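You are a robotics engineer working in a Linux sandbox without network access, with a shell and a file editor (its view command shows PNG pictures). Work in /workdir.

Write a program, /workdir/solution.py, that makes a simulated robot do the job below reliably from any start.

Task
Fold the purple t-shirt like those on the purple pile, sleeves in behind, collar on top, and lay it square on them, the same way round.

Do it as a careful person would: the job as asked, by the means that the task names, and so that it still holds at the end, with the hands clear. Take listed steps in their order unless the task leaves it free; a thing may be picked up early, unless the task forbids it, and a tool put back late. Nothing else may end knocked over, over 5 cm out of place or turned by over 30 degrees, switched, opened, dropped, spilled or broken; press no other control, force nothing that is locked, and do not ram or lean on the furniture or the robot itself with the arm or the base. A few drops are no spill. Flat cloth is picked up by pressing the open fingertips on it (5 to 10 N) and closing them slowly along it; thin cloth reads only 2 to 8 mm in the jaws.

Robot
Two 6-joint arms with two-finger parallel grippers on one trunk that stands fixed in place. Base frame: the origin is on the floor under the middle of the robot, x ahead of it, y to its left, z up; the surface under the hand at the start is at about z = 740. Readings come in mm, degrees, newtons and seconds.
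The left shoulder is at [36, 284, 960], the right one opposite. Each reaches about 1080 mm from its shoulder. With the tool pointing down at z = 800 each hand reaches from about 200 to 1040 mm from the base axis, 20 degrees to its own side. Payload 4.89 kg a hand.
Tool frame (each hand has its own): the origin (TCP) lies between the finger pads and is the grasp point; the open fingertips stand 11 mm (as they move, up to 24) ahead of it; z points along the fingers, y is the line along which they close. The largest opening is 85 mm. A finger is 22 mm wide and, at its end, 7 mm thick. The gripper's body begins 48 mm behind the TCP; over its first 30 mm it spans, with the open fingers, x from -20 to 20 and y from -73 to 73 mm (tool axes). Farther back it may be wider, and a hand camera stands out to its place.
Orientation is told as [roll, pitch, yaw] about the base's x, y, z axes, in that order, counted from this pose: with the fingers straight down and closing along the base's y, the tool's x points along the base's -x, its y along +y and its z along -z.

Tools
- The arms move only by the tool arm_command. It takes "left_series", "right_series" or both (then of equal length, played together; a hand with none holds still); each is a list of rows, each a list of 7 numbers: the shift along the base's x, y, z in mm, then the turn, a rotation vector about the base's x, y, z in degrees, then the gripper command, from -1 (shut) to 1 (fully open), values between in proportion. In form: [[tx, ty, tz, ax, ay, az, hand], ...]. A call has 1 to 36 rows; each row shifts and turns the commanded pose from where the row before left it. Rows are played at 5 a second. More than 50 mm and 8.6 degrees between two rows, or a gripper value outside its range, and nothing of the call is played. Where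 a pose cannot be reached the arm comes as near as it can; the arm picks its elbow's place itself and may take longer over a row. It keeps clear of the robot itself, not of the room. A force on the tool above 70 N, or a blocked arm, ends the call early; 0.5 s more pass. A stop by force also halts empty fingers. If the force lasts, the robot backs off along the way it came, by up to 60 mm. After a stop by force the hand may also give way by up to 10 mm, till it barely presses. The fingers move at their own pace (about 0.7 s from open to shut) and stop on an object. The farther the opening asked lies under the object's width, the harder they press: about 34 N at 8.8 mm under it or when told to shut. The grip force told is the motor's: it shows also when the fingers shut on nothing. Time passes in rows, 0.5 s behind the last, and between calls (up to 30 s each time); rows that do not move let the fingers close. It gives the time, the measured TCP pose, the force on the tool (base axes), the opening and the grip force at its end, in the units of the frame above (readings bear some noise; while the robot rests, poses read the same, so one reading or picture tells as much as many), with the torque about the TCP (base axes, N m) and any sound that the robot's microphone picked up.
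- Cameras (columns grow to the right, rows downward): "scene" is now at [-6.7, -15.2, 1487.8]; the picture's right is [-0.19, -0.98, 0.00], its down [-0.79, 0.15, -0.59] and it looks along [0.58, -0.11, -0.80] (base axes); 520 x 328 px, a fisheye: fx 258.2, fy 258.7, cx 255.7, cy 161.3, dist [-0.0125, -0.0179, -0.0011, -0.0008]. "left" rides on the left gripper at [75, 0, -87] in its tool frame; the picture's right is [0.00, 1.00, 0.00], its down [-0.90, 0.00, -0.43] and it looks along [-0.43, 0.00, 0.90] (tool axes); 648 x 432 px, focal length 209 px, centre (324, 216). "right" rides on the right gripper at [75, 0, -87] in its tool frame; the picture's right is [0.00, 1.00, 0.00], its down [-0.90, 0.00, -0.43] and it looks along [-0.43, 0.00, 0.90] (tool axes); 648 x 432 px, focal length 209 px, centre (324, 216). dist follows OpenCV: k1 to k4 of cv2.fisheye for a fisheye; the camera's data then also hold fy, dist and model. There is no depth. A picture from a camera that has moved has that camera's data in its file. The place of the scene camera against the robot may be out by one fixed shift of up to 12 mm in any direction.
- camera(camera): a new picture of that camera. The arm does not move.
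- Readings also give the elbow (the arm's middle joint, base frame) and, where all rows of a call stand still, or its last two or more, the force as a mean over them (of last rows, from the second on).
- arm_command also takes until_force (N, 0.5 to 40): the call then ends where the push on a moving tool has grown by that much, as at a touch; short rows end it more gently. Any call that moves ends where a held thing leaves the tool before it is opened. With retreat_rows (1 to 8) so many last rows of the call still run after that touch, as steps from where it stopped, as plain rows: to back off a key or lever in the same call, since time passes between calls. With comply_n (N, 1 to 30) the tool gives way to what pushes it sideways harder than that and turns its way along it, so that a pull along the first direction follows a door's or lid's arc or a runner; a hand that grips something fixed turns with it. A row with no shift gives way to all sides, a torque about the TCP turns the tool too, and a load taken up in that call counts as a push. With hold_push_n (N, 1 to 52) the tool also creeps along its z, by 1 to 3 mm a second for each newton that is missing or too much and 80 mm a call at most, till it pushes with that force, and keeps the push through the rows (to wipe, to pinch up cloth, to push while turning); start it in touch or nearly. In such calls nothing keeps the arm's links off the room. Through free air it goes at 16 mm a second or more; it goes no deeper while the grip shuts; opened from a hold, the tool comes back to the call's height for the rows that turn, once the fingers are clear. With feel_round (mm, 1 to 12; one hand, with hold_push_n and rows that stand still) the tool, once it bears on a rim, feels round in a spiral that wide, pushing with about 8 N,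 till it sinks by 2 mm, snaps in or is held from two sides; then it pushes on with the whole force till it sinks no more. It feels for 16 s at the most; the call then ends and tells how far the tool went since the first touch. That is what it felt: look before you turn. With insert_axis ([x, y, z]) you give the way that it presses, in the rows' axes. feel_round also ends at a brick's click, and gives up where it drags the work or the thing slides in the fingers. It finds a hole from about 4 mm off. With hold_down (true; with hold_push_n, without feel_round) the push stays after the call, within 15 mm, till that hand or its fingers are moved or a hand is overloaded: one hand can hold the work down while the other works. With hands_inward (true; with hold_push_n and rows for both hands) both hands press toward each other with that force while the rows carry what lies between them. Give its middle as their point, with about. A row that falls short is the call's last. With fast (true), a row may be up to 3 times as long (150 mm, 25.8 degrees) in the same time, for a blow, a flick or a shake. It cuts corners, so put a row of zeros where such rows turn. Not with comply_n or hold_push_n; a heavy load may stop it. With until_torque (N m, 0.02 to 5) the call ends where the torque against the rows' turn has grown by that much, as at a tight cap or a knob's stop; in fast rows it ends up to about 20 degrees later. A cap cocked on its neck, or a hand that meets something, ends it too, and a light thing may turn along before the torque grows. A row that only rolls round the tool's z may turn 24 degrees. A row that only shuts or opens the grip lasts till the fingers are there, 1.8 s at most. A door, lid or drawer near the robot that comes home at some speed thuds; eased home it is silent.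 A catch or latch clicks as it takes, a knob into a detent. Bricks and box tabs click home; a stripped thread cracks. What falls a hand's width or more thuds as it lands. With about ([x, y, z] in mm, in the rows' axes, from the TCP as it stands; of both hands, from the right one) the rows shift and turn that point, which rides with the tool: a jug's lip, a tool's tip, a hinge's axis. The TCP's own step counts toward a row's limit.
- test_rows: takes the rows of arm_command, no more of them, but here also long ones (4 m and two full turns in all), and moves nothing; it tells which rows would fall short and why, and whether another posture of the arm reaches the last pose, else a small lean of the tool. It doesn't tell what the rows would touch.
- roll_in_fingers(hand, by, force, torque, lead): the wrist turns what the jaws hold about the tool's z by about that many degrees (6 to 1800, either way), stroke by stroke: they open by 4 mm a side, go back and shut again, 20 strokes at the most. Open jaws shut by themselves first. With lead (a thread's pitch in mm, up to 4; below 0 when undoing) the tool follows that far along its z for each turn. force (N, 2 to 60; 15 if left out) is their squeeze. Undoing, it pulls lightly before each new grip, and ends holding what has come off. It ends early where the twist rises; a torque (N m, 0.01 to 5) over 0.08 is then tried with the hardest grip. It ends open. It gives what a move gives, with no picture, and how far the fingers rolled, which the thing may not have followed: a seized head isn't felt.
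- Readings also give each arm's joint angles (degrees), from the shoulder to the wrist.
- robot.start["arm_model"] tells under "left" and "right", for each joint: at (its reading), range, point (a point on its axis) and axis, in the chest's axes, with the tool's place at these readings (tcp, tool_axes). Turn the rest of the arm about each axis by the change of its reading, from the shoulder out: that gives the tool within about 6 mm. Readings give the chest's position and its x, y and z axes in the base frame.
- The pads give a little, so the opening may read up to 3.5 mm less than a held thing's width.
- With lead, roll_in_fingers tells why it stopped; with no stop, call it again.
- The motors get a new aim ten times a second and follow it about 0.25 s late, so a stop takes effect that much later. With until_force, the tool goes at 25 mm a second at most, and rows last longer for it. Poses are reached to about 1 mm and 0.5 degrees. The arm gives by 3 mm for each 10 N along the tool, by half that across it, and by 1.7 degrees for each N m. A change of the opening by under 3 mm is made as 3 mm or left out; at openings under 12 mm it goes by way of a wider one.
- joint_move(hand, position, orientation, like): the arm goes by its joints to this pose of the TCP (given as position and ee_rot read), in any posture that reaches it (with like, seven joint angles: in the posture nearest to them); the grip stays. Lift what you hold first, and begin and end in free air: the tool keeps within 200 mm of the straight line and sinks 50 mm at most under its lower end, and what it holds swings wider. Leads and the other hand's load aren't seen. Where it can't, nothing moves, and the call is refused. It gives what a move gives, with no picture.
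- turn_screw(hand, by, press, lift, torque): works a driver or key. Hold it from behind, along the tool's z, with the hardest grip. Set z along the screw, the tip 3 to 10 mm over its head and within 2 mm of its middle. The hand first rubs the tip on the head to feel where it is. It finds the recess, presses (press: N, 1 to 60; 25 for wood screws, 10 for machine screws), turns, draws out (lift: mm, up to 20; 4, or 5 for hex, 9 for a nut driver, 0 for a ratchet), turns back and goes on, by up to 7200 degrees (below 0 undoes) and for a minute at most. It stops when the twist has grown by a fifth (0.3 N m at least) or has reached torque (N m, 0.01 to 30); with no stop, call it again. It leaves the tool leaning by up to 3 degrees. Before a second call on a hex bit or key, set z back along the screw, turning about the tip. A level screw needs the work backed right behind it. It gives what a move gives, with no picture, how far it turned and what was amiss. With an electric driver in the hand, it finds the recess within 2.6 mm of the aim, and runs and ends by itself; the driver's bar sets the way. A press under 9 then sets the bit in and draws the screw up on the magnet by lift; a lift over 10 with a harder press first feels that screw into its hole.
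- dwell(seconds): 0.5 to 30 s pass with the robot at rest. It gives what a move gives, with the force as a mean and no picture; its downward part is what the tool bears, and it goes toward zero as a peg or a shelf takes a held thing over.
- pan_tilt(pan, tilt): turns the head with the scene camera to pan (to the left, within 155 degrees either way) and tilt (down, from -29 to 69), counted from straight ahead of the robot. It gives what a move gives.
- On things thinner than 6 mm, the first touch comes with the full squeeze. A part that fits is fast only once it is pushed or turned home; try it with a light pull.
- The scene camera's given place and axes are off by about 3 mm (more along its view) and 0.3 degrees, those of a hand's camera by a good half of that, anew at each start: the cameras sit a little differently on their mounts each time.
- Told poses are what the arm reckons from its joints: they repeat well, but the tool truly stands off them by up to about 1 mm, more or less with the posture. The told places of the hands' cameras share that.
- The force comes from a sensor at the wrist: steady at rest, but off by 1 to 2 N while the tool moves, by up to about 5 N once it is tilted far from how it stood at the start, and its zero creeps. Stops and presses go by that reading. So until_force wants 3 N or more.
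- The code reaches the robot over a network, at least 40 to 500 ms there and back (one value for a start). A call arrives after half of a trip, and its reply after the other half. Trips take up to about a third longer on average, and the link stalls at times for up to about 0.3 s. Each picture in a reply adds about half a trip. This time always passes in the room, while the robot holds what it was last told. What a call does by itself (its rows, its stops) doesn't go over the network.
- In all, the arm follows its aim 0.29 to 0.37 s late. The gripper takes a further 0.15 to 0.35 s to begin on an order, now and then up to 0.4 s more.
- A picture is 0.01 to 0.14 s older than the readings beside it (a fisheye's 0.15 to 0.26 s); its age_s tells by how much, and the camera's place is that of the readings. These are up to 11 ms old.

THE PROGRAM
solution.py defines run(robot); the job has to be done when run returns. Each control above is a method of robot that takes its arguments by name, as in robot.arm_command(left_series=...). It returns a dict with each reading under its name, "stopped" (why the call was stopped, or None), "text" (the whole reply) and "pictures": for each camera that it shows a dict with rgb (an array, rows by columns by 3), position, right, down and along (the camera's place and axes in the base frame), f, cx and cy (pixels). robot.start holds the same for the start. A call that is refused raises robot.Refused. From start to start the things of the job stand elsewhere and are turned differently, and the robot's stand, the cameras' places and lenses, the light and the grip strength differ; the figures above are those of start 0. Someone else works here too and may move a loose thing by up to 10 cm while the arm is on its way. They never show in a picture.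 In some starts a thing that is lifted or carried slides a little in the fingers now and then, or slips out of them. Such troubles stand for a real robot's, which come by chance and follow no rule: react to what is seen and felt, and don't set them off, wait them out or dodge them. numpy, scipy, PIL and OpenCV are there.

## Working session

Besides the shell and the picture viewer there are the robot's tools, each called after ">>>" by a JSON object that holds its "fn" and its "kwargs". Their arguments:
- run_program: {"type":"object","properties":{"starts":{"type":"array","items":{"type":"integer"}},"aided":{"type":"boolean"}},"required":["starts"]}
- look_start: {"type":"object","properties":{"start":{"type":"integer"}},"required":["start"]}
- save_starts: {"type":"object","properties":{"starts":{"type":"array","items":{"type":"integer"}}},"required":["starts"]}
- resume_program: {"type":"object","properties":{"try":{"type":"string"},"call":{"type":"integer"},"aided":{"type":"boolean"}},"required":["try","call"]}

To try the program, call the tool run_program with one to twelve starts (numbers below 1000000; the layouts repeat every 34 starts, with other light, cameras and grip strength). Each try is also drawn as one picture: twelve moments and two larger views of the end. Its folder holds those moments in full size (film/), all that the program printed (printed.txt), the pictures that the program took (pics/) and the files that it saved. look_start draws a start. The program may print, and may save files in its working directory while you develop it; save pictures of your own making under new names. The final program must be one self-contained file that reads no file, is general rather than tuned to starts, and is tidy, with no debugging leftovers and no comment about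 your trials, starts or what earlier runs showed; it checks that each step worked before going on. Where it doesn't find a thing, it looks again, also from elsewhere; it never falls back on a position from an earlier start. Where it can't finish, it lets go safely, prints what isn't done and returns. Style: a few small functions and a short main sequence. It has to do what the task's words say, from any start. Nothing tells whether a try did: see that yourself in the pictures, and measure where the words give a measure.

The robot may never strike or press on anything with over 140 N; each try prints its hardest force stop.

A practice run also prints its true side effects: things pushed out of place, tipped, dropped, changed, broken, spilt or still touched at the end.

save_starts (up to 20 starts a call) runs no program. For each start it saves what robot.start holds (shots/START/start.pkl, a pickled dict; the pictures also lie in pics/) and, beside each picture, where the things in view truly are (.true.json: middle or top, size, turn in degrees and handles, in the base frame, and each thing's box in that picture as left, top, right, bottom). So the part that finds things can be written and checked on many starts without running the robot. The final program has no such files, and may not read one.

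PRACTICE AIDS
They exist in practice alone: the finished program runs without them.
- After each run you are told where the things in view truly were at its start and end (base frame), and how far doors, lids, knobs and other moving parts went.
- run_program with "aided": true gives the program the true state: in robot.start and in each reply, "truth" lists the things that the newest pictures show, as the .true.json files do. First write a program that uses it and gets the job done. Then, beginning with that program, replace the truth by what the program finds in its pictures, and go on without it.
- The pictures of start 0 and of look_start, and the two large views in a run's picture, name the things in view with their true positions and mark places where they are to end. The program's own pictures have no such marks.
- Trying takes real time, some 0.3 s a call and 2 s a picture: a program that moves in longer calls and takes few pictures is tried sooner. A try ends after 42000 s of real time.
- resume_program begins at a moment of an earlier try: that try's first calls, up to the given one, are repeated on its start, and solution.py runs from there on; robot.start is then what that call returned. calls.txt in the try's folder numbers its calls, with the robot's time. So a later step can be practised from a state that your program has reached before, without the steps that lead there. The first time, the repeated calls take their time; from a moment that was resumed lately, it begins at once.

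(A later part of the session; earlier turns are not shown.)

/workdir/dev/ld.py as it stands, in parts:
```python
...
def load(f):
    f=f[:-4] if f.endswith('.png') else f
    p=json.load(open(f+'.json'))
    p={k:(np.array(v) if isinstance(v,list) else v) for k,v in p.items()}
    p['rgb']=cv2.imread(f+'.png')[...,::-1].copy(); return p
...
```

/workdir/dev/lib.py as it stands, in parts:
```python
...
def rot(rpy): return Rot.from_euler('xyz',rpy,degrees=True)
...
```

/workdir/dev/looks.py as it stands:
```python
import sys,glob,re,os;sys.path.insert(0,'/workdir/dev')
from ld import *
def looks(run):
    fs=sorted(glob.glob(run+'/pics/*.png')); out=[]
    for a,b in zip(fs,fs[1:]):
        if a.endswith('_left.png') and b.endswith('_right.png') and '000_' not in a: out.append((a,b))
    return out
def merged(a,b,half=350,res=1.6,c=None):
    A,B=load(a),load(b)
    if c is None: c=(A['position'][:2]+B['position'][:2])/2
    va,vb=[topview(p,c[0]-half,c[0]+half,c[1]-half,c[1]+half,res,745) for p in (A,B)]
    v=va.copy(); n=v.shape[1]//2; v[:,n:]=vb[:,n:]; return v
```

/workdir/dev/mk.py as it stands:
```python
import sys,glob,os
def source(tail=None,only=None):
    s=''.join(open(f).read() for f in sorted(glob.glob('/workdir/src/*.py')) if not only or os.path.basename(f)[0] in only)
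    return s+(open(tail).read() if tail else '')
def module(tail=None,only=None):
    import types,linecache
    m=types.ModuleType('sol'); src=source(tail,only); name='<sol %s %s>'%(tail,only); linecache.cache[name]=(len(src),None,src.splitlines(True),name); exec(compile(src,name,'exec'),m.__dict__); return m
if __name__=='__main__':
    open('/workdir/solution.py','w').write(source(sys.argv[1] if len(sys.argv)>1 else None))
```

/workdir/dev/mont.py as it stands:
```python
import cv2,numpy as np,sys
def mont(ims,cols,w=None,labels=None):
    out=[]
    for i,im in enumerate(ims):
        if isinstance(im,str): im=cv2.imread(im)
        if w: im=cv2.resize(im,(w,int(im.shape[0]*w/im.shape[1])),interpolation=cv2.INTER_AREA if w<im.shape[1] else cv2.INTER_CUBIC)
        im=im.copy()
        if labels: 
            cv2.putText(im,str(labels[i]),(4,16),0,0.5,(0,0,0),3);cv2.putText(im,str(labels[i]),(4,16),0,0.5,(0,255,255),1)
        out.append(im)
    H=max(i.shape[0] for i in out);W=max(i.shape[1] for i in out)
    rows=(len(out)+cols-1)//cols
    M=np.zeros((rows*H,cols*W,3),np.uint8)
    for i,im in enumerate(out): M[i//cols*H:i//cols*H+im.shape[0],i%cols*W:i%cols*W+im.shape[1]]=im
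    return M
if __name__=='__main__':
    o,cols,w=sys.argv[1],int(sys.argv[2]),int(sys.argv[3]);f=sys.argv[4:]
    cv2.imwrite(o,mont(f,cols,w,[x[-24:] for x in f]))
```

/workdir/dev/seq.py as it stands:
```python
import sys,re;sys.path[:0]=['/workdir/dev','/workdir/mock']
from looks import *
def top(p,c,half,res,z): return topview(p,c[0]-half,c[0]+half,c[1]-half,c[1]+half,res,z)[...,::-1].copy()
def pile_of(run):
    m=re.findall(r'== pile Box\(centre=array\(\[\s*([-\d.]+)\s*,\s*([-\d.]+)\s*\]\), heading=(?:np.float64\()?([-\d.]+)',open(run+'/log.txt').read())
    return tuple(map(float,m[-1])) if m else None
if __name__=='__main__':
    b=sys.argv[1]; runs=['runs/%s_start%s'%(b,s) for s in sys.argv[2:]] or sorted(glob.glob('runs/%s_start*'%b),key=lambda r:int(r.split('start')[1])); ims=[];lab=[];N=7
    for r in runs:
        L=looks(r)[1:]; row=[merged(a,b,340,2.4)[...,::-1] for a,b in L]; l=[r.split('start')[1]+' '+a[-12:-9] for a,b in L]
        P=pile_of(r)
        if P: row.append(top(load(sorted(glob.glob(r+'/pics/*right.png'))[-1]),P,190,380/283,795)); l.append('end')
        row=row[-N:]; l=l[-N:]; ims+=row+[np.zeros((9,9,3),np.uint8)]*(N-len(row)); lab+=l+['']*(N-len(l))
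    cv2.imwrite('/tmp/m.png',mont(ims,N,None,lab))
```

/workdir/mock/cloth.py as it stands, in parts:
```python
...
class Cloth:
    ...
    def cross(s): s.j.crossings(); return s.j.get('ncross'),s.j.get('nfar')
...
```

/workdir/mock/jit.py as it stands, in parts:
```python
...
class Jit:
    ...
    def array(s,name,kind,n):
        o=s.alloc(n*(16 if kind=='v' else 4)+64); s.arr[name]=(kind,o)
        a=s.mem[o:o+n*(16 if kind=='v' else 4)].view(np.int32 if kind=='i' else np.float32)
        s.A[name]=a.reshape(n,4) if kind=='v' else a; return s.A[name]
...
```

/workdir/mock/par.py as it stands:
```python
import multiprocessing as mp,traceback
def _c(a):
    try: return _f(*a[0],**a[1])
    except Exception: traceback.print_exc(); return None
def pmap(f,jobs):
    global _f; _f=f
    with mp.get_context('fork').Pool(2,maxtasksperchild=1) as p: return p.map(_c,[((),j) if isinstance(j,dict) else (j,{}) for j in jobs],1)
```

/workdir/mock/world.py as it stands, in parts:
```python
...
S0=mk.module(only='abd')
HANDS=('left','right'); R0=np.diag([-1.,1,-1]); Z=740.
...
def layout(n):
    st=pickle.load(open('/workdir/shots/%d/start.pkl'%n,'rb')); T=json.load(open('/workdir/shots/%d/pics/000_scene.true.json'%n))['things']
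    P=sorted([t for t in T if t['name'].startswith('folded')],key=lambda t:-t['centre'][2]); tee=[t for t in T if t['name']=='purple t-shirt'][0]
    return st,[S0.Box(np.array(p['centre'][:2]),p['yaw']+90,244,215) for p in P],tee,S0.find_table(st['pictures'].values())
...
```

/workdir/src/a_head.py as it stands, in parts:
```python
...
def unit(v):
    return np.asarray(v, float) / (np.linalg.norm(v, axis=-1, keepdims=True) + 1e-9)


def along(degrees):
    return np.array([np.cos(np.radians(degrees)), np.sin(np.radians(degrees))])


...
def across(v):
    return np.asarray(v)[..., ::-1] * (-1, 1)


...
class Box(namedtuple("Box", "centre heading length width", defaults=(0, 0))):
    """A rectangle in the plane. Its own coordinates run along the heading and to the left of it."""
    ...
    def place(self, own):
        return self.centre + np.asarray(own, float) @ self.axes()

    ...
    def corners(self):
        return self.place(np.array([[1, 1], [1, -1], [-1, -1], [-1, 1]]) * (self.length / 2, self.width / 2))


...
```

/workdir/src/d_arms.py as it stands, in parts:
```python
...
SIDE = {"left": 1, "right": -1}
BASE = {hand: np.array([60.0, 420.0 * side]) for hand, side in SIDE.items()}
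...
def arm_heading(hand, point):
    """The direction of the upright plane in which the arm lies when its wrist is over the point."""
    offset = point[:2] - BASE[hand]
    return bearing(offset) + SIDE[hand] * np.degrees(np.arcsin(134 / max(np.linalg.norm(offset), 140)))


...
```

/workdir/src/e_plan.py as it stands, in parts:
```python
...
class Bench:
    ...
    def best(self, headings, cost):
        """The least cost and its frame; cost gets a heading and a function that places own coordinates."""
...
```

View /tmp/m.png

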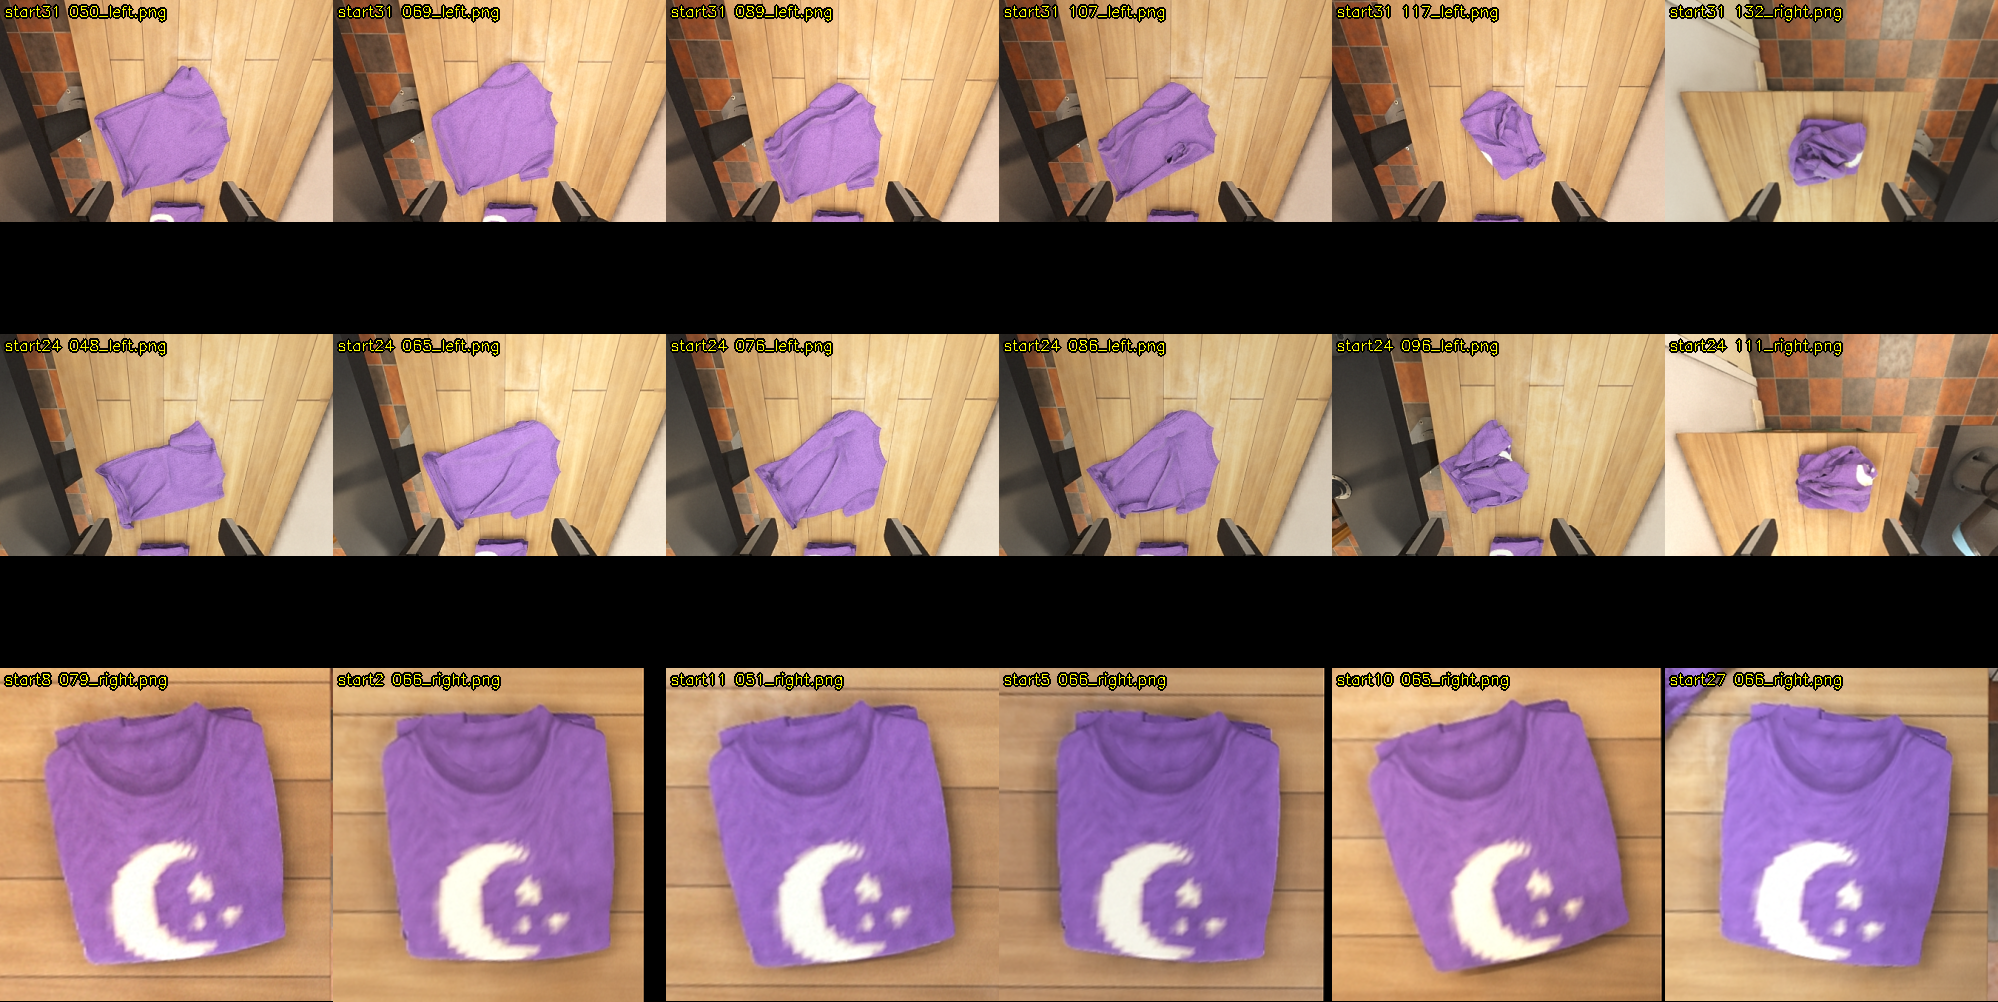

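```bash
cd /workdir; cat > dev/pinches.py <<'E'
import sys,re;sys.path[:0]=['/workdir/dev']
from seq import *
def rows(run):
    out=[]
    for l in open(run+'/log.txt'):
        m=re.match(r'#(\d+) (\w+)',l)
        if not m: continue
        H=re.findall(r'[lr]\(([^|]*)\|([^|]*)\|F ([^|]*)\|o ([-\d.]+)\)',l)
        out.append((int(m[1]),l,[(np.array(a.split(),float),np.array(b.split(),float),np.array(c.split(),float),float(d)) for a,b,c,d in H]))
    return out
def pinches(run):
    R=rows(run); L=looks(run)[1:]; k=-1; prev=None; out=[]; last=''
    for n,l,H in R:
        if 'camera right' in l and 'camera left' in last: k+=1
        last=l
        if not H: continue
        if prev:
            for i in (0,1):
                if prev[i][3]>20 and H[i][3]<15 and H[i][0][2]<900: out.append((n,i,L[k],H[i],prev[i][3]))
        prev=H
    return out
def tile(look,h,w,half=70,res=0.9):
    p,r,F,o=h; M=rot(r).as_matrix()@np.diag([-1.,1,-1]); tip=p+22*M[:,2]
    cams=[load(f) for f in look]; cam=min(cams,key=lambda c:np.linalg.norm(c['position'][:2]+c['along'][:2]*60-tip[:2]))
    im=top(cam,tip,half,res,748)
    for s in (1,-1):
        q=np.array([tip+M[:,1]*s*(w/2+b)+M[:,0]*a for a,b in((-11,0),(11,0),(11,7),(-11,7))])
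        px=np.c_[(tip[1]+half-q[:,1])/res,(tip[0]+half-q[:,0])/res]; cv2.polylines(im,[px.astype(np.int32)],True,(0,255,0) if o>0.8 else (0,0,255),1)
    return im
if __name__=='__main__':
    b=sys.argv[1]; last=int(sys.argv[2]); ims=[];lab=[]
    for r in sorted(glob.glob('runs/%s_start*'%b),key=lambda r:int(r.split('start')[1])):
        for n,i,look,h,w in pinches(r)[-last:]:
            ims.append(tile(look,h,w)); lab.append('%s#%d %.1f z%.0f'%(r.split('start')[1],n,h[3],h[0][2]-764))
    cv2.imwrite('/tmp/m.png',mont(ims,12,None,lab))
E
sed -n 18,22p dev/lib.py; rm -f /tmp/m.png; python3 dev/pinches.py 008 8
```

```text
def topview(p,x0,x1,y0,y1,res,z=740):
    X,Y=np.meshgrid(np.arange(x1,x0,-res),np.arange(y1,y0,-res),indexing='ij')
    uv=project(p,np.stack([X,Y,np.full(X.shape,z)],-1)).astype(np.float32)
    return cv2.remap(p['rgb'],uv[...,0],uv[...,1],cv2.INTER_CUBIC)
class Rig:Traceback (most recent call last):
  File "/workdir/dev/pinches.py", line 33, in <module>
    for n,i,look,h,w in pinches(r)[-last:]:
                        ~~~~~~~^^^
  File "/workdir/dev/pinches.py", line 19, in pinches
    if prev[i][3]>20 and H[i][3]<15 and H[i][0][2]<900: out.append((n,i,L[k],H[i],prev[i][3]))
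                                                                        ~^^^
IndexError: list index out of range
```

View /tmp/m.png

```text
The path /tmp/m.png does not exist. Please provide a valid path.
```

```bash
cd /workdir; sed -i 's/L=looks(run)\[1:\]; k=-1/L=looks(run); k=-1/' dev/pinches.py; rm -f /tmp/m.png; python3 dev/pinches.py 008 8
```

```text
(no output)
```

View /tmp/m.png

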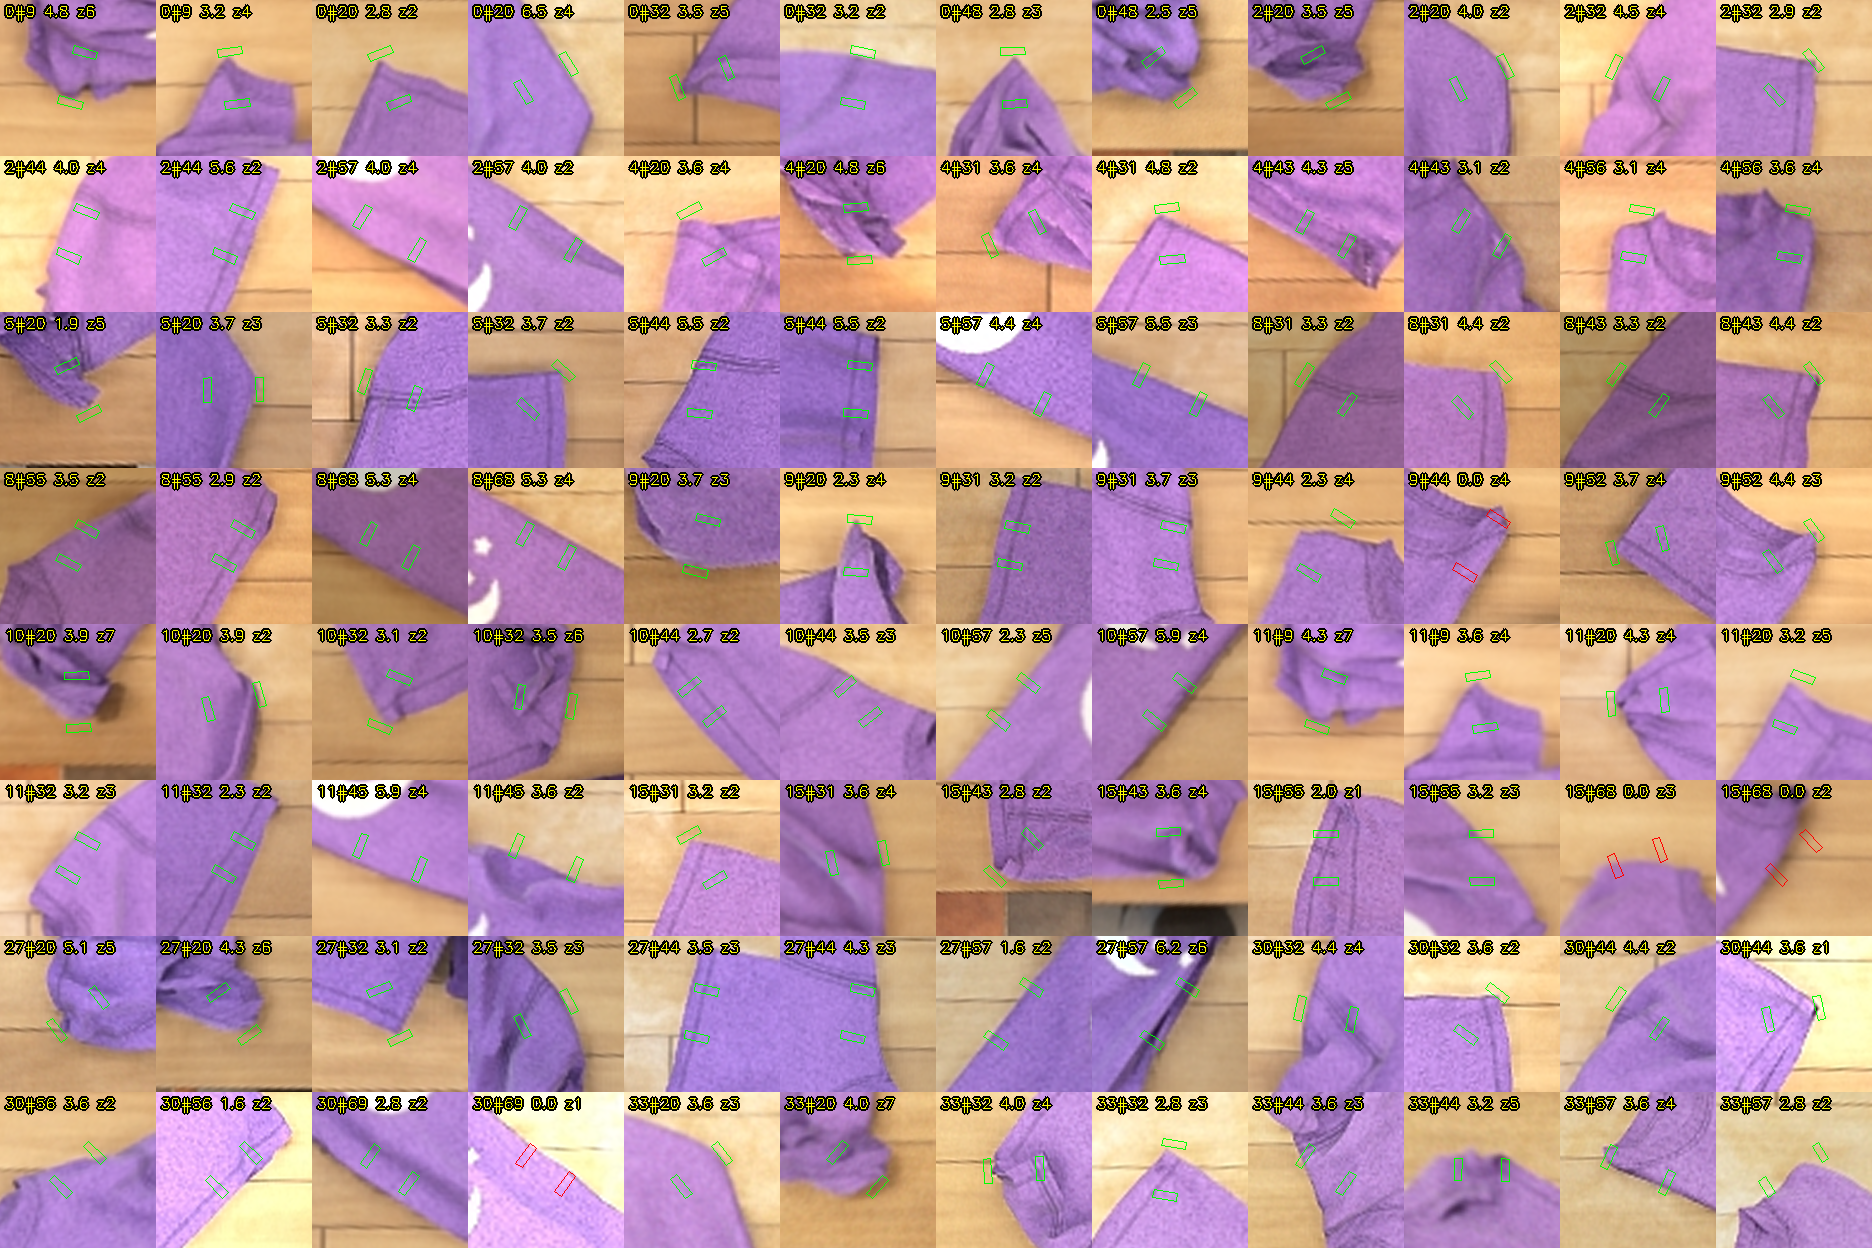

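```bash
cd /workdir; cat mock/t2.py; cat > dev/layouts.py <<'E'
import sys,pickle,os;sys.path[:0]=['/workdir/dev','/workdir/mock']
from world import *
def all_layouts():
    f='/workdir/dev/layouts.pkl'
    if not os.path.exists(f):
        L=[]
        for n in range(34):
            st,P,tee,T=layout(n); L.append(dict(table=tuple(T),pile=tuple(P[0]),tee=tee))
        pickle.dump(L,open(f,'wb'))
    return pickle.load(open(f,'rb'))
def px(p,k=7.): p=np.asarray(p,float); return np.stack([(1100-p[...,1])/k,(1500-p[...,0])/k],-1).astype(np.int32)
def canvas(l,k=7.):
    im=np.full((int(1600/k),int(1950/k),3),255,np.uint8); T=S0.Box(*l['table']); P=S0.Box(*l['pile'])
    cv2.fillPoly(im,[px(T.corners(),k)],(170,210,240)); cv2.fillPoly(im,[px(P.corners(),k)],(180,60,150)); cv2.line(im,px(P.centre,k),px(P.place((122,0)),k),(255,255,255),1)
    for h,c in zip(HANDS,((255,0,0),(0,0,255))):
        for r in(300,895,1035): cv2.circle(im,px(S0.BASE[h],k),int(r/k),c,1)
    return im
if __name__=='__main__':
    ims=[]
    for n,l in enumerate(all_layouts()):
        im=canvas(l); cv2.fillPoly(im,[px(np.array(l['tee']['corners'])[:,:2])],(220,150,200)); ims.append(im); P=S0.Box(*l['pile'])
        print(n,np.round(P.centre),round(P.heading),'L far/near',[round(np.linalg.norm(P.place(q)-S0.BASE['left'])) for q in((95,80),(-95,80))],'R',[round(np.linalg.norm(P.place(q)-S0.BASE['right'])) for q in((95,-80),(-95,-80))])
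    cv2.imwrite('/tmp/m.png',mont(ims,7,None,range(34)))
E
rm -f /tmp/m.png; python3 dev/layouts.py
```

```text
from t1 import *
def cfold(W,A,F,line=104):
    pinch(A,{'left':(F.place((412,line)),F.axes()[1]),'right':(F.place((14,line)),F.axes()[1])})
    at=lambda y,z,t=0:lean(A,{'left':F.place((412,y-200)),'right':F.place((14,y-200))},z,-t*F.axes()[1])
    A.move(at(220,150),at(170,380),step=40); W.dwell(.5)
    A.move(at(150,345),at(60,250),at(0,190),at(0,190),step=30)
    A.move(*[at(*p) for p in [(70,170,15),(130,100,35),(160,45,45),(205,14,45)]],step=30)
    A.jaws(HANDS,[24]); A.move({h:A.pose[h].raised(100) for h in HANDS}); A.move({h:A.pose[h].raised(50)._replace(lean=np.zeros(2)) for h in HANDS})
def strip(**kw):
    W,A,F=bare((600,100),90,**kw); cfold(W,A,F); o=F.own(W.c.X); o[:,1]-=(o[:,1].min()+o[:,1].max())/2
    P=W.piles[0]=Box(np.array([600,-200.]),0,244,215); W.pile=P; W.c.j.set(pilec=(*P.centre,0),pileu=(1,0,0),pilev=(0,1,0))
    F=Box(np.array([380,100.]),0,0,0); W.c.X[:,:2]=F.place(o); W.c.A['XN'][:]=W.c.A['X']; return W,A,F,P
def test(mode,tilt=0,y=80,w=36,end=14,**kw):
    W,A,F,P=strip(**kw); ims=[]; cr=[W.c.cross()]
    ys={'left':y,'right':-y} if mode!='one' else {'right':0}
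    if mode=='one': A.move({'left':reaching('left',np.array([400,500.]),400,0,85)})
    at=lambda a,z,t=0:lean(A,{h:P.place((a,v)) for h,v in ys.items()},41+z,t*P.axes()[0])
    if mode in('mid','one'):
        pinch(A,{h:(F.place((222,v)),F.axes()[0]) for h,v in ys.items()},w)
        A.move(A.to(A.spots(ys),310),step=30); A.move(at(118,265),step=40); W.dwell(.5); cr.append(W.c.cross()); ims.append(W.top(el=0,az=0,zc=200,half=200,res=1.2))
        A.move(at(112,222),at(60,190),at(-30,115,tilt*.5),at(-85,55,tilt),at(-108,end,tilt),step=25)
    else:
        pinch(A,{h:(F.place((408,v)),F.axes()[0]) for h,v in ys.items()},w)
        A.move(A.to({h:p-(200,0) for h,p in A.spots(ys).items()},300),A.to({h:p-(300,0) for h,p in A.spots(ys).items()},470),step=30); A.move(at(118,440),step=40); W.dwell(.5); ims.append(W.top(el=0,az=0,zc=260,half=240,res=1.44))
        A.move(at(112,395),at(60,360),at(-115,190),at(-115,190),at(-40,165),at(30,100,-tilt/2),at(72,end,-tilt),step=25)
    A.jaws(ys,[24]); A.move({h:A.pose[h].raised(100) for h in ys}); W.dwell(.5)
    ims+=[section(W,P,1,(80,0,-80)),W.top(P.centre,200,1.2),W.top(P.centre,200,1.2,el=-90)]; print(mode,tilt,kw,cr,W.c.cross(),W.neat()); return ims
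if __name__=='__main__':
    R=pmap(test,[dict(mode='mid',end=25),dict(mode='mid',tilt=40,end=20),dict(mode='mid',tilt=40,end=20,h=14,blen=11,fric=1.0),dict(mode='mid',tilt=40,end=20,fric=1.5)])
    cv2.imwrite('/tmp/m.png',mont(sum(R,[]),4))
0 [ 500. -315.] 14 L far/near [816, 755] R [554, 367]
1 [ 526. -178.] -39 L far/near [838, 650] R [504, 417]
2 [ 473. -192.] 4 L far/near [727, 623] R [536, 353]
3 [ 724. -675.] 2 L far/near [1263, 1165] R [831, 664]
4 [ 482. -256.] 19 L far/near [748, 702] R [551, 363]
5 [ 550. -241.] -1 L far/near [827, 702] R [592, 406]
6 [ 610. -174.] -48 L far/near [909, 720] R [567, 502]
7 [ 681. -274.] -3 L far/near [950, 808] R [714, 527]
8 [ 490. -215.] 9 L far/near [744, 656] R [555, 366]
9 [ 548. -153.] 15 L far/near [731, 642] R [638, 448]
10 [ 448. -210.] 16 L far/near [698, 641] R [526, 336]
11 [ 498. -263.] 11 L far/near [781, 704] R [555, 365]
12 [ 721. -194.] 4 L far/near [917, 779] R [777, 589]
13 [461. -62.] -44 L far/near [718, 528] R [476, 459]
14 [ 784. -458.] -5 L far/near [1154, 1014] R [821, 632]
15 [ 505. -250.] 4 L far/near [791, 689] R [554, 365]
16 [632. -68.] -4 L far/near [790, 628] R [713, 548]
17 [ 546. -356.] 4 L far/near [898, 802] R [586, 397]
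18 [ 593. -311.] 1 L far/near [902, 785] R [630, 440]
19 [469.  -7.] -6 L far/near [624, 467] R [591, 460]
20 [ 711. -196.] 2 L far/near [914, 773] R [763, 576]
21 [ 591. -251.] 9 L far/near [841, 741] R [646, 456]
22 [ 449. -336.] -4 L far/near [840, 734] R [478, 289]
23 [ 527. -161.] -52 L far/near [845, 657] R [482, 448]
24 [ 534. -361.] -2 L far/near [907, 795] R [567, 377]
25 [ 368. -238.] -6 L far/near [718, 610] R [405, 234]
26 [ 447. -252.] -13 L far/near [791, 652] R [467, 298]
27 [ 573. -173.] -6 L far/near [808, 660] R [619, 447]
28 [ 585. -243.] -53 L far/near [946, 757] R [521, 453]
29 [ 399. -122.] -2 L far/near [638, 521] R [482, 327]
30 [ 499. -325.] 7 L far/near [838, 755] R [544, 354]
31 [ 655. -340.] -5 L far/near [979, 842] R [683, 493]
32 [ 453. -485.] -38 L far/near [1038, 865] R [458, 278]
33 [ 536. -251.] 4 L far/near [813, 706] R [584, 396]
```

View /tmp/m.png

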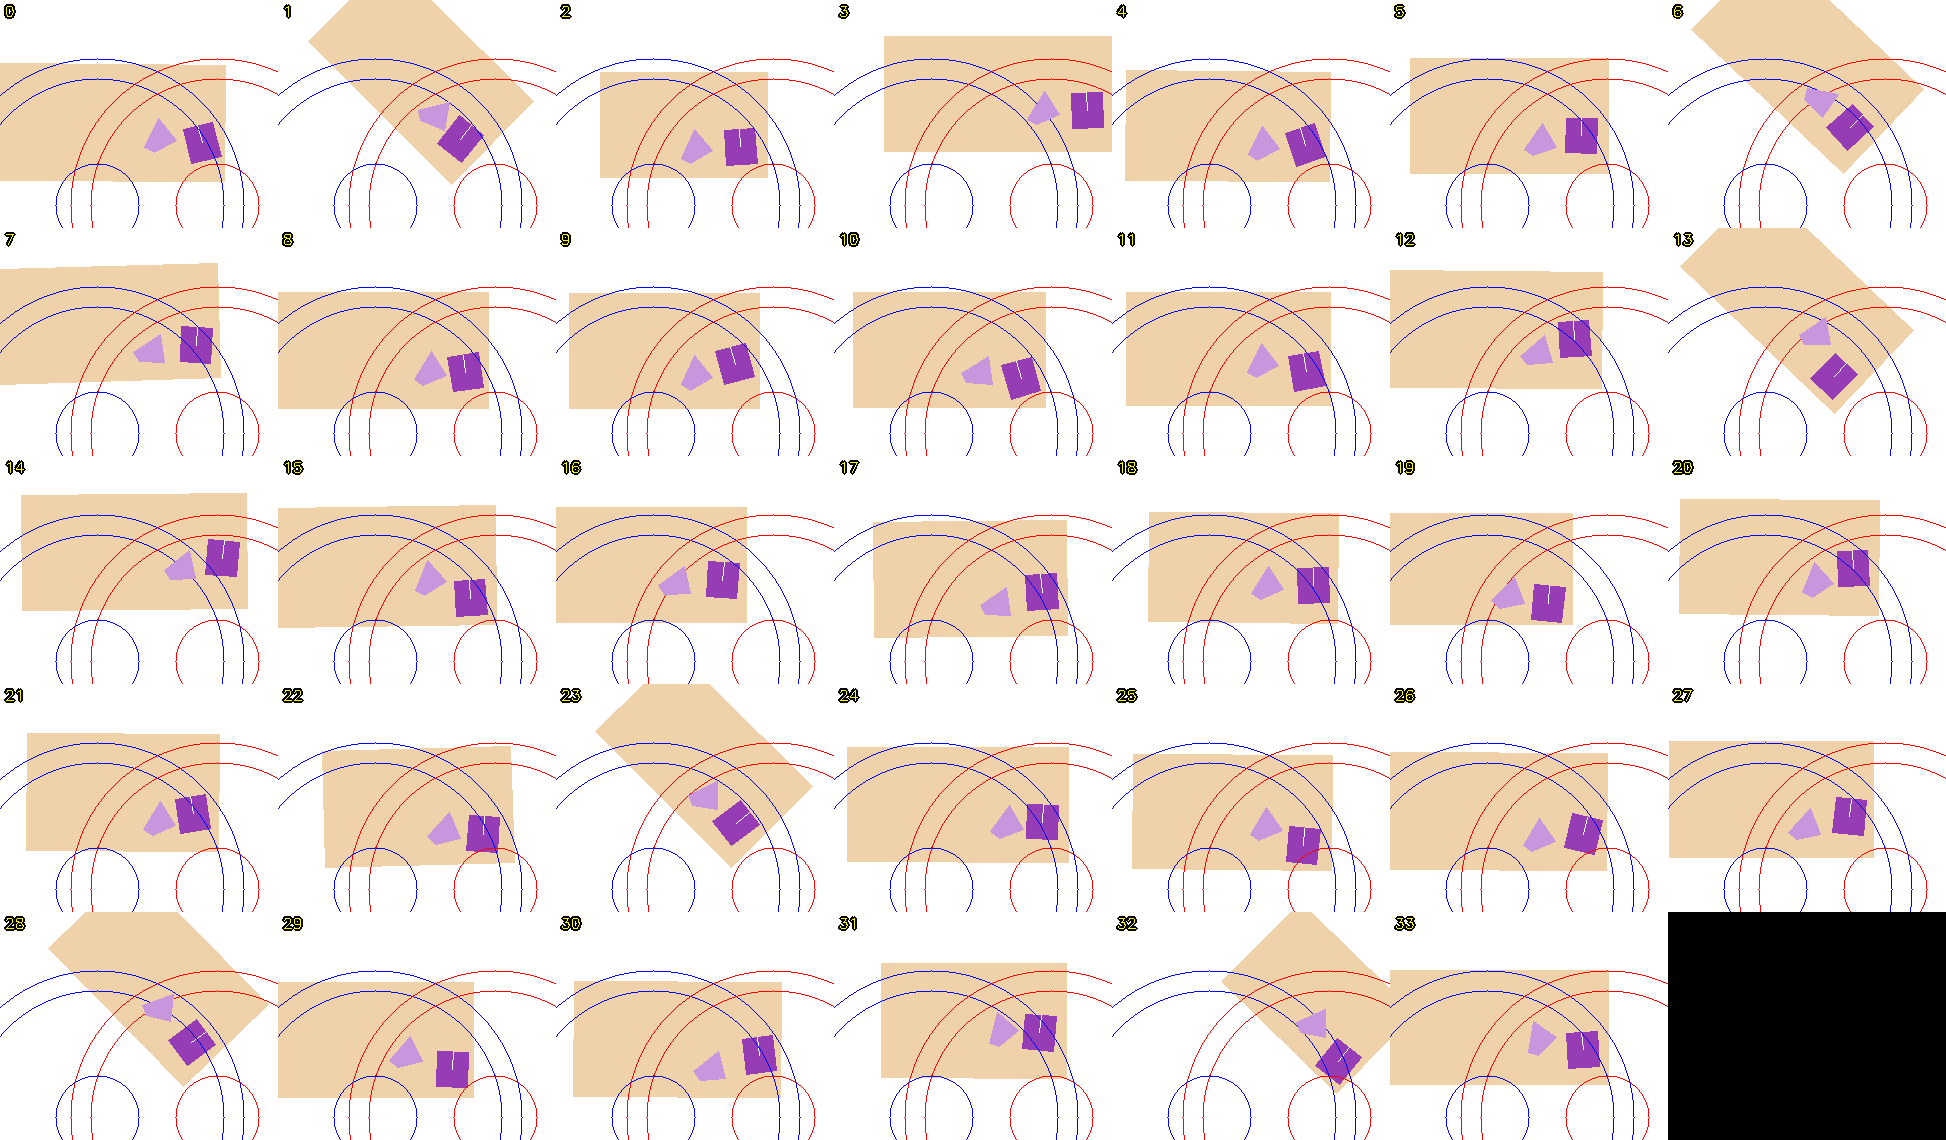

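```bash
cd /workdir; grep -h -B2 '     !' runs/008_start*/log.txt | cut -c1-260 | grep -v '^     T' | head -70; python3 - <<'E'
import pickle,numpy as np
np.set_printoptions(suppress=True,precision=2,linewidth=200)
st=pickle.load(open('/workdir/shots/0/start.pkl','rb'))
print(st.keys())
m=st['arm_model']
for h in('left','right'):
    print(h,m[h].keys() if isinstance(m[h],dict) else type(m[h]))
    print(m[h])
E
```

```text
== lay 0.0 Box(centre=array([771.8, 100.3]), heading=135, length=0, width=0) -1 378.90305363268163
#36 arm_co  t=88.2 real=2966 l(608 532 1202|-0 -0 -75|F -1 -2 -0|o 3.5) r(345 258 1202|0 0 -17|F 2 2 -0|o 3.2) 
     ! right hand out of reach, approached as far as the arm can: row 13 (row 13: the arm would meet the other arm; short by 6.0 mm and 1.0 degrees)
--
#38 arm_co  t=91.1 real=3089 l(608 532 1202|0 -0 -75|F 0 -0 -0|o 34.5) r(345 258 1202|0 0 -17|F 0 0 -0|o 34.5) stopped in row 1 (left hand): the arm was blocked (arm near the other arm); the commanded pose is now the measured one
     ! left hand out of reach, approached as far as the arm can: row 1 (row 1: the arm would meet the other arm; short by 25.0 mm and 0.0 degrees)
     ! right hand out of reach, approached as far as the arm can: row 1 (row 1: the arm would meet the other arm; short by 25.0 mm and 0.0 degrees)
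--
#46 camera scene
#47 arm_co  t=105.7 real=3552 l(513 339 770|-45 -0 -32|F 2 2 0|o 3.5) r(826 101 789|9 23 150|F 1 0 1|o 3.9) 
     ! right hand out of reach, approached as far as the arm can: row 23 (row 23: joint 3 at its end (1 is at the shoulder); short by 29.0 mm and 1.0 degrees)
--
#33 camera scene
#34 arm_co  t=74.4 real=1977 l(472 345 769|-45 0 -31|F 2 1 0|o 2.8) r(804 117 783|11 22 152|F 1 -1 -0|o 3.2) 
     ! right hand out of reach, approached as far as the arm can: row 23 (row 23: joint 3 at its end (1 is at the shoulder); short by 17.0 mm and 1.0 degrees)
--
#36 arm_co  t=76.9 real=2024 l(485 367 794|-45 0 -31|F 2 1 -0|o 23.9) r(797 123 804|11 22 152|F 2 -1 -0|o 24.4) 
     ! right hand out of reach, approached as far as the arm can: row 1 (row 1: joint 3 at its end (1 is at the shoulder); short by 12.0 mm and 0.0 degrees)
dict_keys(['stopped', 'text', 'clock', 'left_position', 'left_ee_rot', 'left_contact_force', 'left_ft_torque', 'left_opening', 'left_gripper_force', 'left_joint angles', 'left_elbow', 'right_position', 'right_ee_rot', 'right_contact_force', 'right_ft_torque', 'right_opening', 'right_gripper_force', 'right_joint angles', 'right_elbow', 'chest position', 'chest axes', 'head pan, tilt', 'pictures', 'arm_model'])
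left dict_keys(['at', 'range', 'point', 'axis', 'slides', 'tcp', 'tool_axes'])
{'at': [10.05, 0.76, 0.0, 96.78, 97.5, 90.07, 10.09], 'range': [[-170.0, 170.0], [-95.0, 112.0], [0.0, 0.0], [2.0, 164.0], [-66.0, 273.0], [-170.0, 170.0], [-175.0, 175.0]], 'point': [[60.0, 420.0, 0.0], [35.9, 284.1, 0.0], [35.9, 284.1, 0.0], [64.4, 412.1, 425.0], [447.0, 344.3, 373.5], [424.8, 219.2, 373.5], [523.2, 201.9, 273.4]], 'axis': [[0.0, 0.0, -1.0], [0.1745, 0.9847, 0.0], [0.0, 0.0, 0.0], [0.1745, 0.9847, 0.0], [-0.1745, -0.9847, 0.0], [0.9847, -0.1745, -0.0008], [0.0005, -0.0013, 1.0]], 'slides': [False, False, False, False, False, False, False], 'tcp': [523.2, 202.1, 131.3], 'tool_axes': [[-1.0, -0.0007, 0.0005], [-0.0007, 1.0, 0.0013], [-0.0005, 0.0013, -1.0]]}
right dict_keys(['at', 'range', 'point', 'axis', 'slides', 'tcp', 'tool_axes'])
{'at': [5.63, -3.86, 0.0, 99.34, 95.45, 89.98, 5.69], 'range': [[-170.0, 170.0], [-95.0, 112.0], [0.0, 0.0], [2.0, 164.0], [-66.0, 273.0], [-170.0, 170.0], [-175.0, 175.0]], 'point': [[60.0, -420.0, 0.0], [46.5, -282.7, 0.0], [46.5, -282.7, 0.0], [30.9, -415.8, 424.0], [419.2, -377.5, 386.6], [406.7, -251.2, 386.6], [506.2, -241.3, 286.5]], 'axis': [[0.0, 0.0, 1.0], [-0.0981, 0.9952, 0.0], [0.0, 0.0, 0.0], [-0.0981, 0.9952, 0.0], [0.0981, -0.9952, 0.0], [-0.9952, -0.0981, 0.0005], [-0.0006, 0.0004, -1.0]], 'slides': [False, False, False, False, False, False, False], 'tcp': [506.1, -241.3, 144.5], 'tool_axes': [[-1.0, 0.001, 0.0006], [0.001, 1.0, 0.0004], [-0.0006, 0.0004, -1.0]]}
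```

```bash
cd /workdir; cat mock/t1.py; sed -n 1,60p mock/cloth.py | cut -c1-220; grep -n "def " mock/cloth.py; cat dev/mk.py
```

```text
from world import *
from par import pmap
import time
S=mk.module(); globals().update({k:v for k,v in vars(S).items() if k[0]!='_'})
def pinch(A,grasps,w=36):
    P={h:pinching(h,s,c,w) for h,(s,c) in grasps.items()}
    A.move({h:p.raised(90) for h,p in P.items()},{h:p.raised(7) for h,p in P.items()})
    A.jaws(P,[w,0],hold_push_n=7,insert_axis=[0,0,-1])
def lean(A,spots,z,v): return {h:A.pose[h]._replace(point=np.append(p,740+z),lean=np.array(v,float)) for h,p in spots.items()}
def section(W,F,ax,vals,half=190,res=1.0):
    c=W.c; o=np.c_[F.own(c.X),c.X[:,2]]; im=np.full((int(110/res)*len(vals),int(2*half/res),3),255,np.uint8); mid=o[:,1-ax].mean()
    for n,v in enumerate(vals):
        d=o[c.tri,ax]-v
        for k in np.flatnonzero((d.min(1)<0)&(d.max(1)>0)):
            pts=[o[c.tri[k,i]]+(o[c.tri[k,j]]-o[c.tri[k,i]])*d[k,i]/(d[k,i]-d[k,j]) for i,j in((0,1),(1,2),(2,0)) if d[k,i]*d[k,j]<0]
            cv2.line(im,*[(int((p[1-ax]-mid+half)/res*8),int(((n+1)*110-8-p[2]*1.5)/res*8)) for p in pts[:2]],(160,30,160) if c.side[k]>0 else (200,130,0),1,cv2.LINE_AA,3)
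    return im
def bare(c,h,up=1,**kw):
    W=World(0,**kw); W.c.j.set(pilec=(9e3,0,0)); W.pile=Box(np.array([9e3,0]),0,1,1); W.c.flat(c,h,up); W.c.run(0.3); W.begin(); return W,Arms(W),Box(np.array(c)-230*along(h),h,0,0)
def test(path,line=104,op=24,**kw):
    W,A,F=bare((600,100),90,**kw); ims=[]
    pinch(A,{'left':(F.place((412,line)),F.axes()[1]),'right':(F.place((14,line)),F.axes()[1])})
    at=lambda y,z,t=0:lean(A,{'left':F.place((412,y-200)),'right':F.place((14,y-200))},z,-t*F.axes()[1])
    A.move(at(220,150),at(170,380),step=40); W.dwell(.5)
    A.move(at(150,345),at(60,250),at(0,190),at(0,190),step=30)
    A.move(*[at(*p) for p in path],step=30); ims.append(section(W,F,0,(14,120,330)))
    A.jaws(HANDS,[op]); A.move({h:A.pose[h].raised(100) for h in HANDS}); ims+=[section(W,F,0,(14,120,330)),W.top(half=270),W.top(half=270,el=-90)]; print(kw,W.notes,W.t); return ims
if __name__=='__main__':
    t=time.time()
    P=[[(70,170),(130,90),(140,45,10),(160,15,20),(205,8,25)],
       [(70,170,15),(130,100,35),(160,45,45),(205,14,45)],
       [(70,170),(130,90),(135,40),(160,8),(205,3)],
       [(70,170),(130,90),(135,40),(160,15),(235,3)]]
    R=pmap(test,[dict(path=p) for p in P])
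    cv2.imwrite('/tmp/m.png',mont(sum(R,[]),4)); print(time.time()-t)
import numpy as np, cv2
from scipy.spatial import Delaunay
from jit import Jit
SRC='''
def bend():
    for i in range(nv):
        FB[i]=vec(0,0,-9810.0); P[i]=X[i]+V[i]*lead; VN[i]=vec(0,0,0)
    for k in range(nh):
        q=k*4
        i0=H[q]; i1=H[q+1]; i2=H[q+2]; i3=H[q+3]
        a=P[i0]; e=P[i1]-a; b=P[i2]-a; c=P[i3]-a
        n1=cross(e,b); n2=cross(c,e)
        e2=sq(e); el=sqrt(e2); s1=sq(n1)+1.0; s2=sq(n2)+1.0
        nn=sqrt(s1*s2)
        cs=dot(n1,n2)/nn
        sn=dot(cross(n1,n2),e)/(nn*el)
        th=sn*sqrt(2.0/(1.0001+cs))
        if cs<-0.7:
            th=1.84
            if sn*HA[k]<0:
                if cs<-0.9: sn=-sn
            if sn<0: th=-1.84
        HA[k]=th
        d=th-HR[k]
        d=min(max(d,-yieldang),yieldang)
        HR[k]=th-d
        m=HK[k]*(kb*min(max(th,-thmax),thmax)+kf*d)
        u1=n1*(m*el/max(s1,smin)); u2=n2*(m*el/max(s2,smin))
        t1=dot(b,e)/e2; t2=dot(c,e)/e2
        FB[i2]+=u1; FB[i3]+=u2
        w=u1*t1+u2*t2
        FB[i1]-=w; FB[i0]-=u1+u2-w
    for k in range(nt):
        q=k*3
        i0=T[q]; i1=T[q+1]; i2=T[q+2]
        n1=cross(X[i1]-X[i0],X[i2]-X[i0])
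        VN[i0]+=n1; VN[i1]+=n1; VN[i2]+=n1
        w=V[i0]+V[i1]+V[i2]
        m=dot(n1,w)/(norm(n1)+1.0)
        w=n1*(m*min(air*(abs(m)+600.0),10.0)/(norm(n1)+1.0))
        FB[i0]-=w; FB[i1]-=w; FB[i2]-=w

def closest():
    ab=b-a; ac=c-a; ap=p-a
    d1=dot(ab,ap); d2=dot(ac,ap); g11=sq(ab); g12=dot(ab,ac); g22=sq(ac)
    det=g11*g22-g12*g12+0.001
    bu=(g22*d1-g12*d2)/det; bv=(g11*d2-g12*d1)/det

def addc():
    q=nc*4
    CI[q]=i0; CI[q+1]=i1; CI[q+2]=i2; CI[q+3]=i3
    CW[q]=w0; CW[q+1]=w1; CW[q+2]=w2; CW[q+3]=w3
    CN[nc]=n1; CS[nc]=1.0/(w0*w0+w1*w1+w2*w2+w3*w3)
    if nc<maxc: nc+=1

def broad():
    for i in range(nv): XB[i]=X[i]
    reach=thick+margin
    nvt=0; nee=0
    for i in range(16384): HEAD[i]=-1
5:def bend():
43:def closest():
49:def addc():
56:def broad():
122:def narrow():
172:def substep():
225:def advance():
238:def crossings():
256:def raster():
276:def outline(front):
280:def mesh(h=21.0):
281:    def seg(a,b):
284:    def vid(p,s):
309:    def __init__(s,h=18.0,blen=14.0,fric=0.3,seamk=0.15,**kw):
336:    def put(s,X):
338:    def flat(s,c=(0,0),heading=0,up=1):
341:    def cross(s): s.j.crossings(); return s.j.get('ncross'),s.j.get('nfar')
342:    def run(s,t):
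344:    def draw(s,px,w,h):
348:    def paint(s,ids,bar,light=(0.3,0.35,0.88),debug=False):
360:    def view(s,c,half=330,res=1.6,el=90,az=0,zc=0):
import sys,glob,os
def source(tail=None,only=None):
    s=''.join(open(f).read() for f in sorted(glob.glob('/workdir/src/*.py')) if not only or os.path.basename(f)[0] in only)
    return s+(open(tail).read() if tail else '')
def module(tail=None,only=None):
    import types,linecache
    m=types.ModuleType('sol'); src=source(tail,only); name='<sol %s %s>'%(tail,only); linecache.cache[name]=(len(src),None,src.splitlines(True),name); exec(compile(src,name,'exec'),m.__dict__); return m
if __name__=='__main__':
    open('/workdir/solution.py','w').write(source(sys.argv[1] if len(sys.argv)>1 else None))
```

```bash
cd /workdir; cat > /tmp/sk.py <<'E'
import sys;sys.path[:0]=['/workdir/dev','/workdir/mock']
from pinches import *
import mk; S=mk.module(only='abd')
def skel(h,p,r):
    M=rot(r).as_matrix()@np.diag([-1.,1,-1]); w3=p-242*M[:,2]; o=np.r_[S.along(S.arm_heading(h,w3)),0]; n=-S.SIDE[h]*np.r_[S.across(o[:2]),0]
    w2=w3-100*S.unit(np.cross(M[:,2],np.r_[S.across(o[:2]),0])); b=np.r_[S.BASE[h],960]; rad=(w2-b)@o; rise=w2[2]-960; sp=min(np.hypot(rad,rise),816)
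    a=np.arctan2(rise,rad)+np.arccos((425**2+sp**2-392**2)/(850*sp)); e=b+425*(np.cos(a)*o+(0,0,np.sin(a)))
    return np.array([b+138*n,e+138*n,e+7*n,w2-127*n,w2,w3,p])
names='up elb fore w1 w2 hand'.split(); best={}
for r in sorted(glob.glob('runs/008_start*')):
    for n,l,H in rows(r):
        if not H: continue
        A,B=[skel(h,*x[:2]) for h,x in zip(S.HANDS,H)]; t=np.linspace(0,1,12)[:,None]
        for i in range(6):
            for j in range(6):
                d=np.linalg.norm((A[i]+(A[i+1]-A[i])*t)[:,None]-(B[j]+(B[j+1]-B[j])*t)[None],axis=-1).min(); k=tuple(sorted((i,j)))
                best.setdefault(k,[]).append((round(d),r[14:]+'#%d'%n))
for k,v in sorted(best.items()):
    seen=[];o=[]
    for d,x in sorted(v):
        if x.split('#')[0] not in seen: seen.append(x.split('#')[0]); o.append((d,x))
    if o[0][0]<330: print(names[k[0]],names[k[1]],o[:4])
E
python3 /tmp/sk.py; grep -h "other arm" runs/00[67]*/printed.txt | cut -c1-200 | head
```

```text
up fore [(285, '0#47'), (328, '8#73'), (336, '2#25'), (339, '30#36')]
up w1 [(169, '0#47'), (215, '2#25'), (218, '8#73'), (219, '30#36')]
up w2 [(154, '0#47'), (177, '8#75'), (200, '2#25'), (205, '30#36')]
up hand [(154, '0#48'), (177, '8#75'), (201, '2#25'), (206, '30#36')]
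elb fore [(318, '0#36'), (383, '4#20'), (406, '33#9'), (409, '30#38')]
elb w1 [(199, '0#36'), (313, '33#9'), (321, '27#31'), (326, '30#38')]
elb w2 [(191, '0#36'), (280, '4#44'), (287, '27#31'), (310, '30#38')]
elb hand [(186, '0#36'), (266, '4#44'), (287, '27#31'), (310, '30#38')]
fore w1 [(255, '33#9'), (284, '0#9'), (286, '15#67'), (301, '8#73')]
fore w2 [(223, '33#9'), (257, '15#67'), (258, '0#8'), (263, '10#38')]
fore hand [(223, '33#9'), (256, '15#68'), (258, '0#8'), (263, '10#38')]
w1 w1 [(172, '15#68'), (211, '4#63'), (212, '33#62'), (213, '9#43')]
w1 w2 [(126, '33#8'), (141, '0#9'), (143, '11#44'), (143, '15#67')]
w1 hand [(126, '33#8'), (141, '0#9'), (142, '15#67'), (143, '11#44')]
w2 w2 [(115, '15#68'), (126, '33#8'), (141, '0#9'), (141, '11#44')]
w2 hand [(115, '15#68'), (126, '33#8'), (141, '0#9'), (141, '11#44')]
hand hand [(117, '15#68'), (138, '33#57'), (160, '5#58'), (162, '11#44')]
[200, 100, 0] [-150, 500, 0] left hand would fall short: row 1 (row 1: the arm would meet the other arm; short by 4.0 mm and 0.0 degrees; another posture of the arm reaches the last pose)
#25 arm_co  t=55.5 real=1701 l(401 80 924|0 -0 -29|F 0 -1 -0|o 44.8) r(446 -8 924|0 0 55|F -0 -1 -1|o 45.2) stopped in row 11 (left hand): the arm was blocked (arm near the other arm); the commanded
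```

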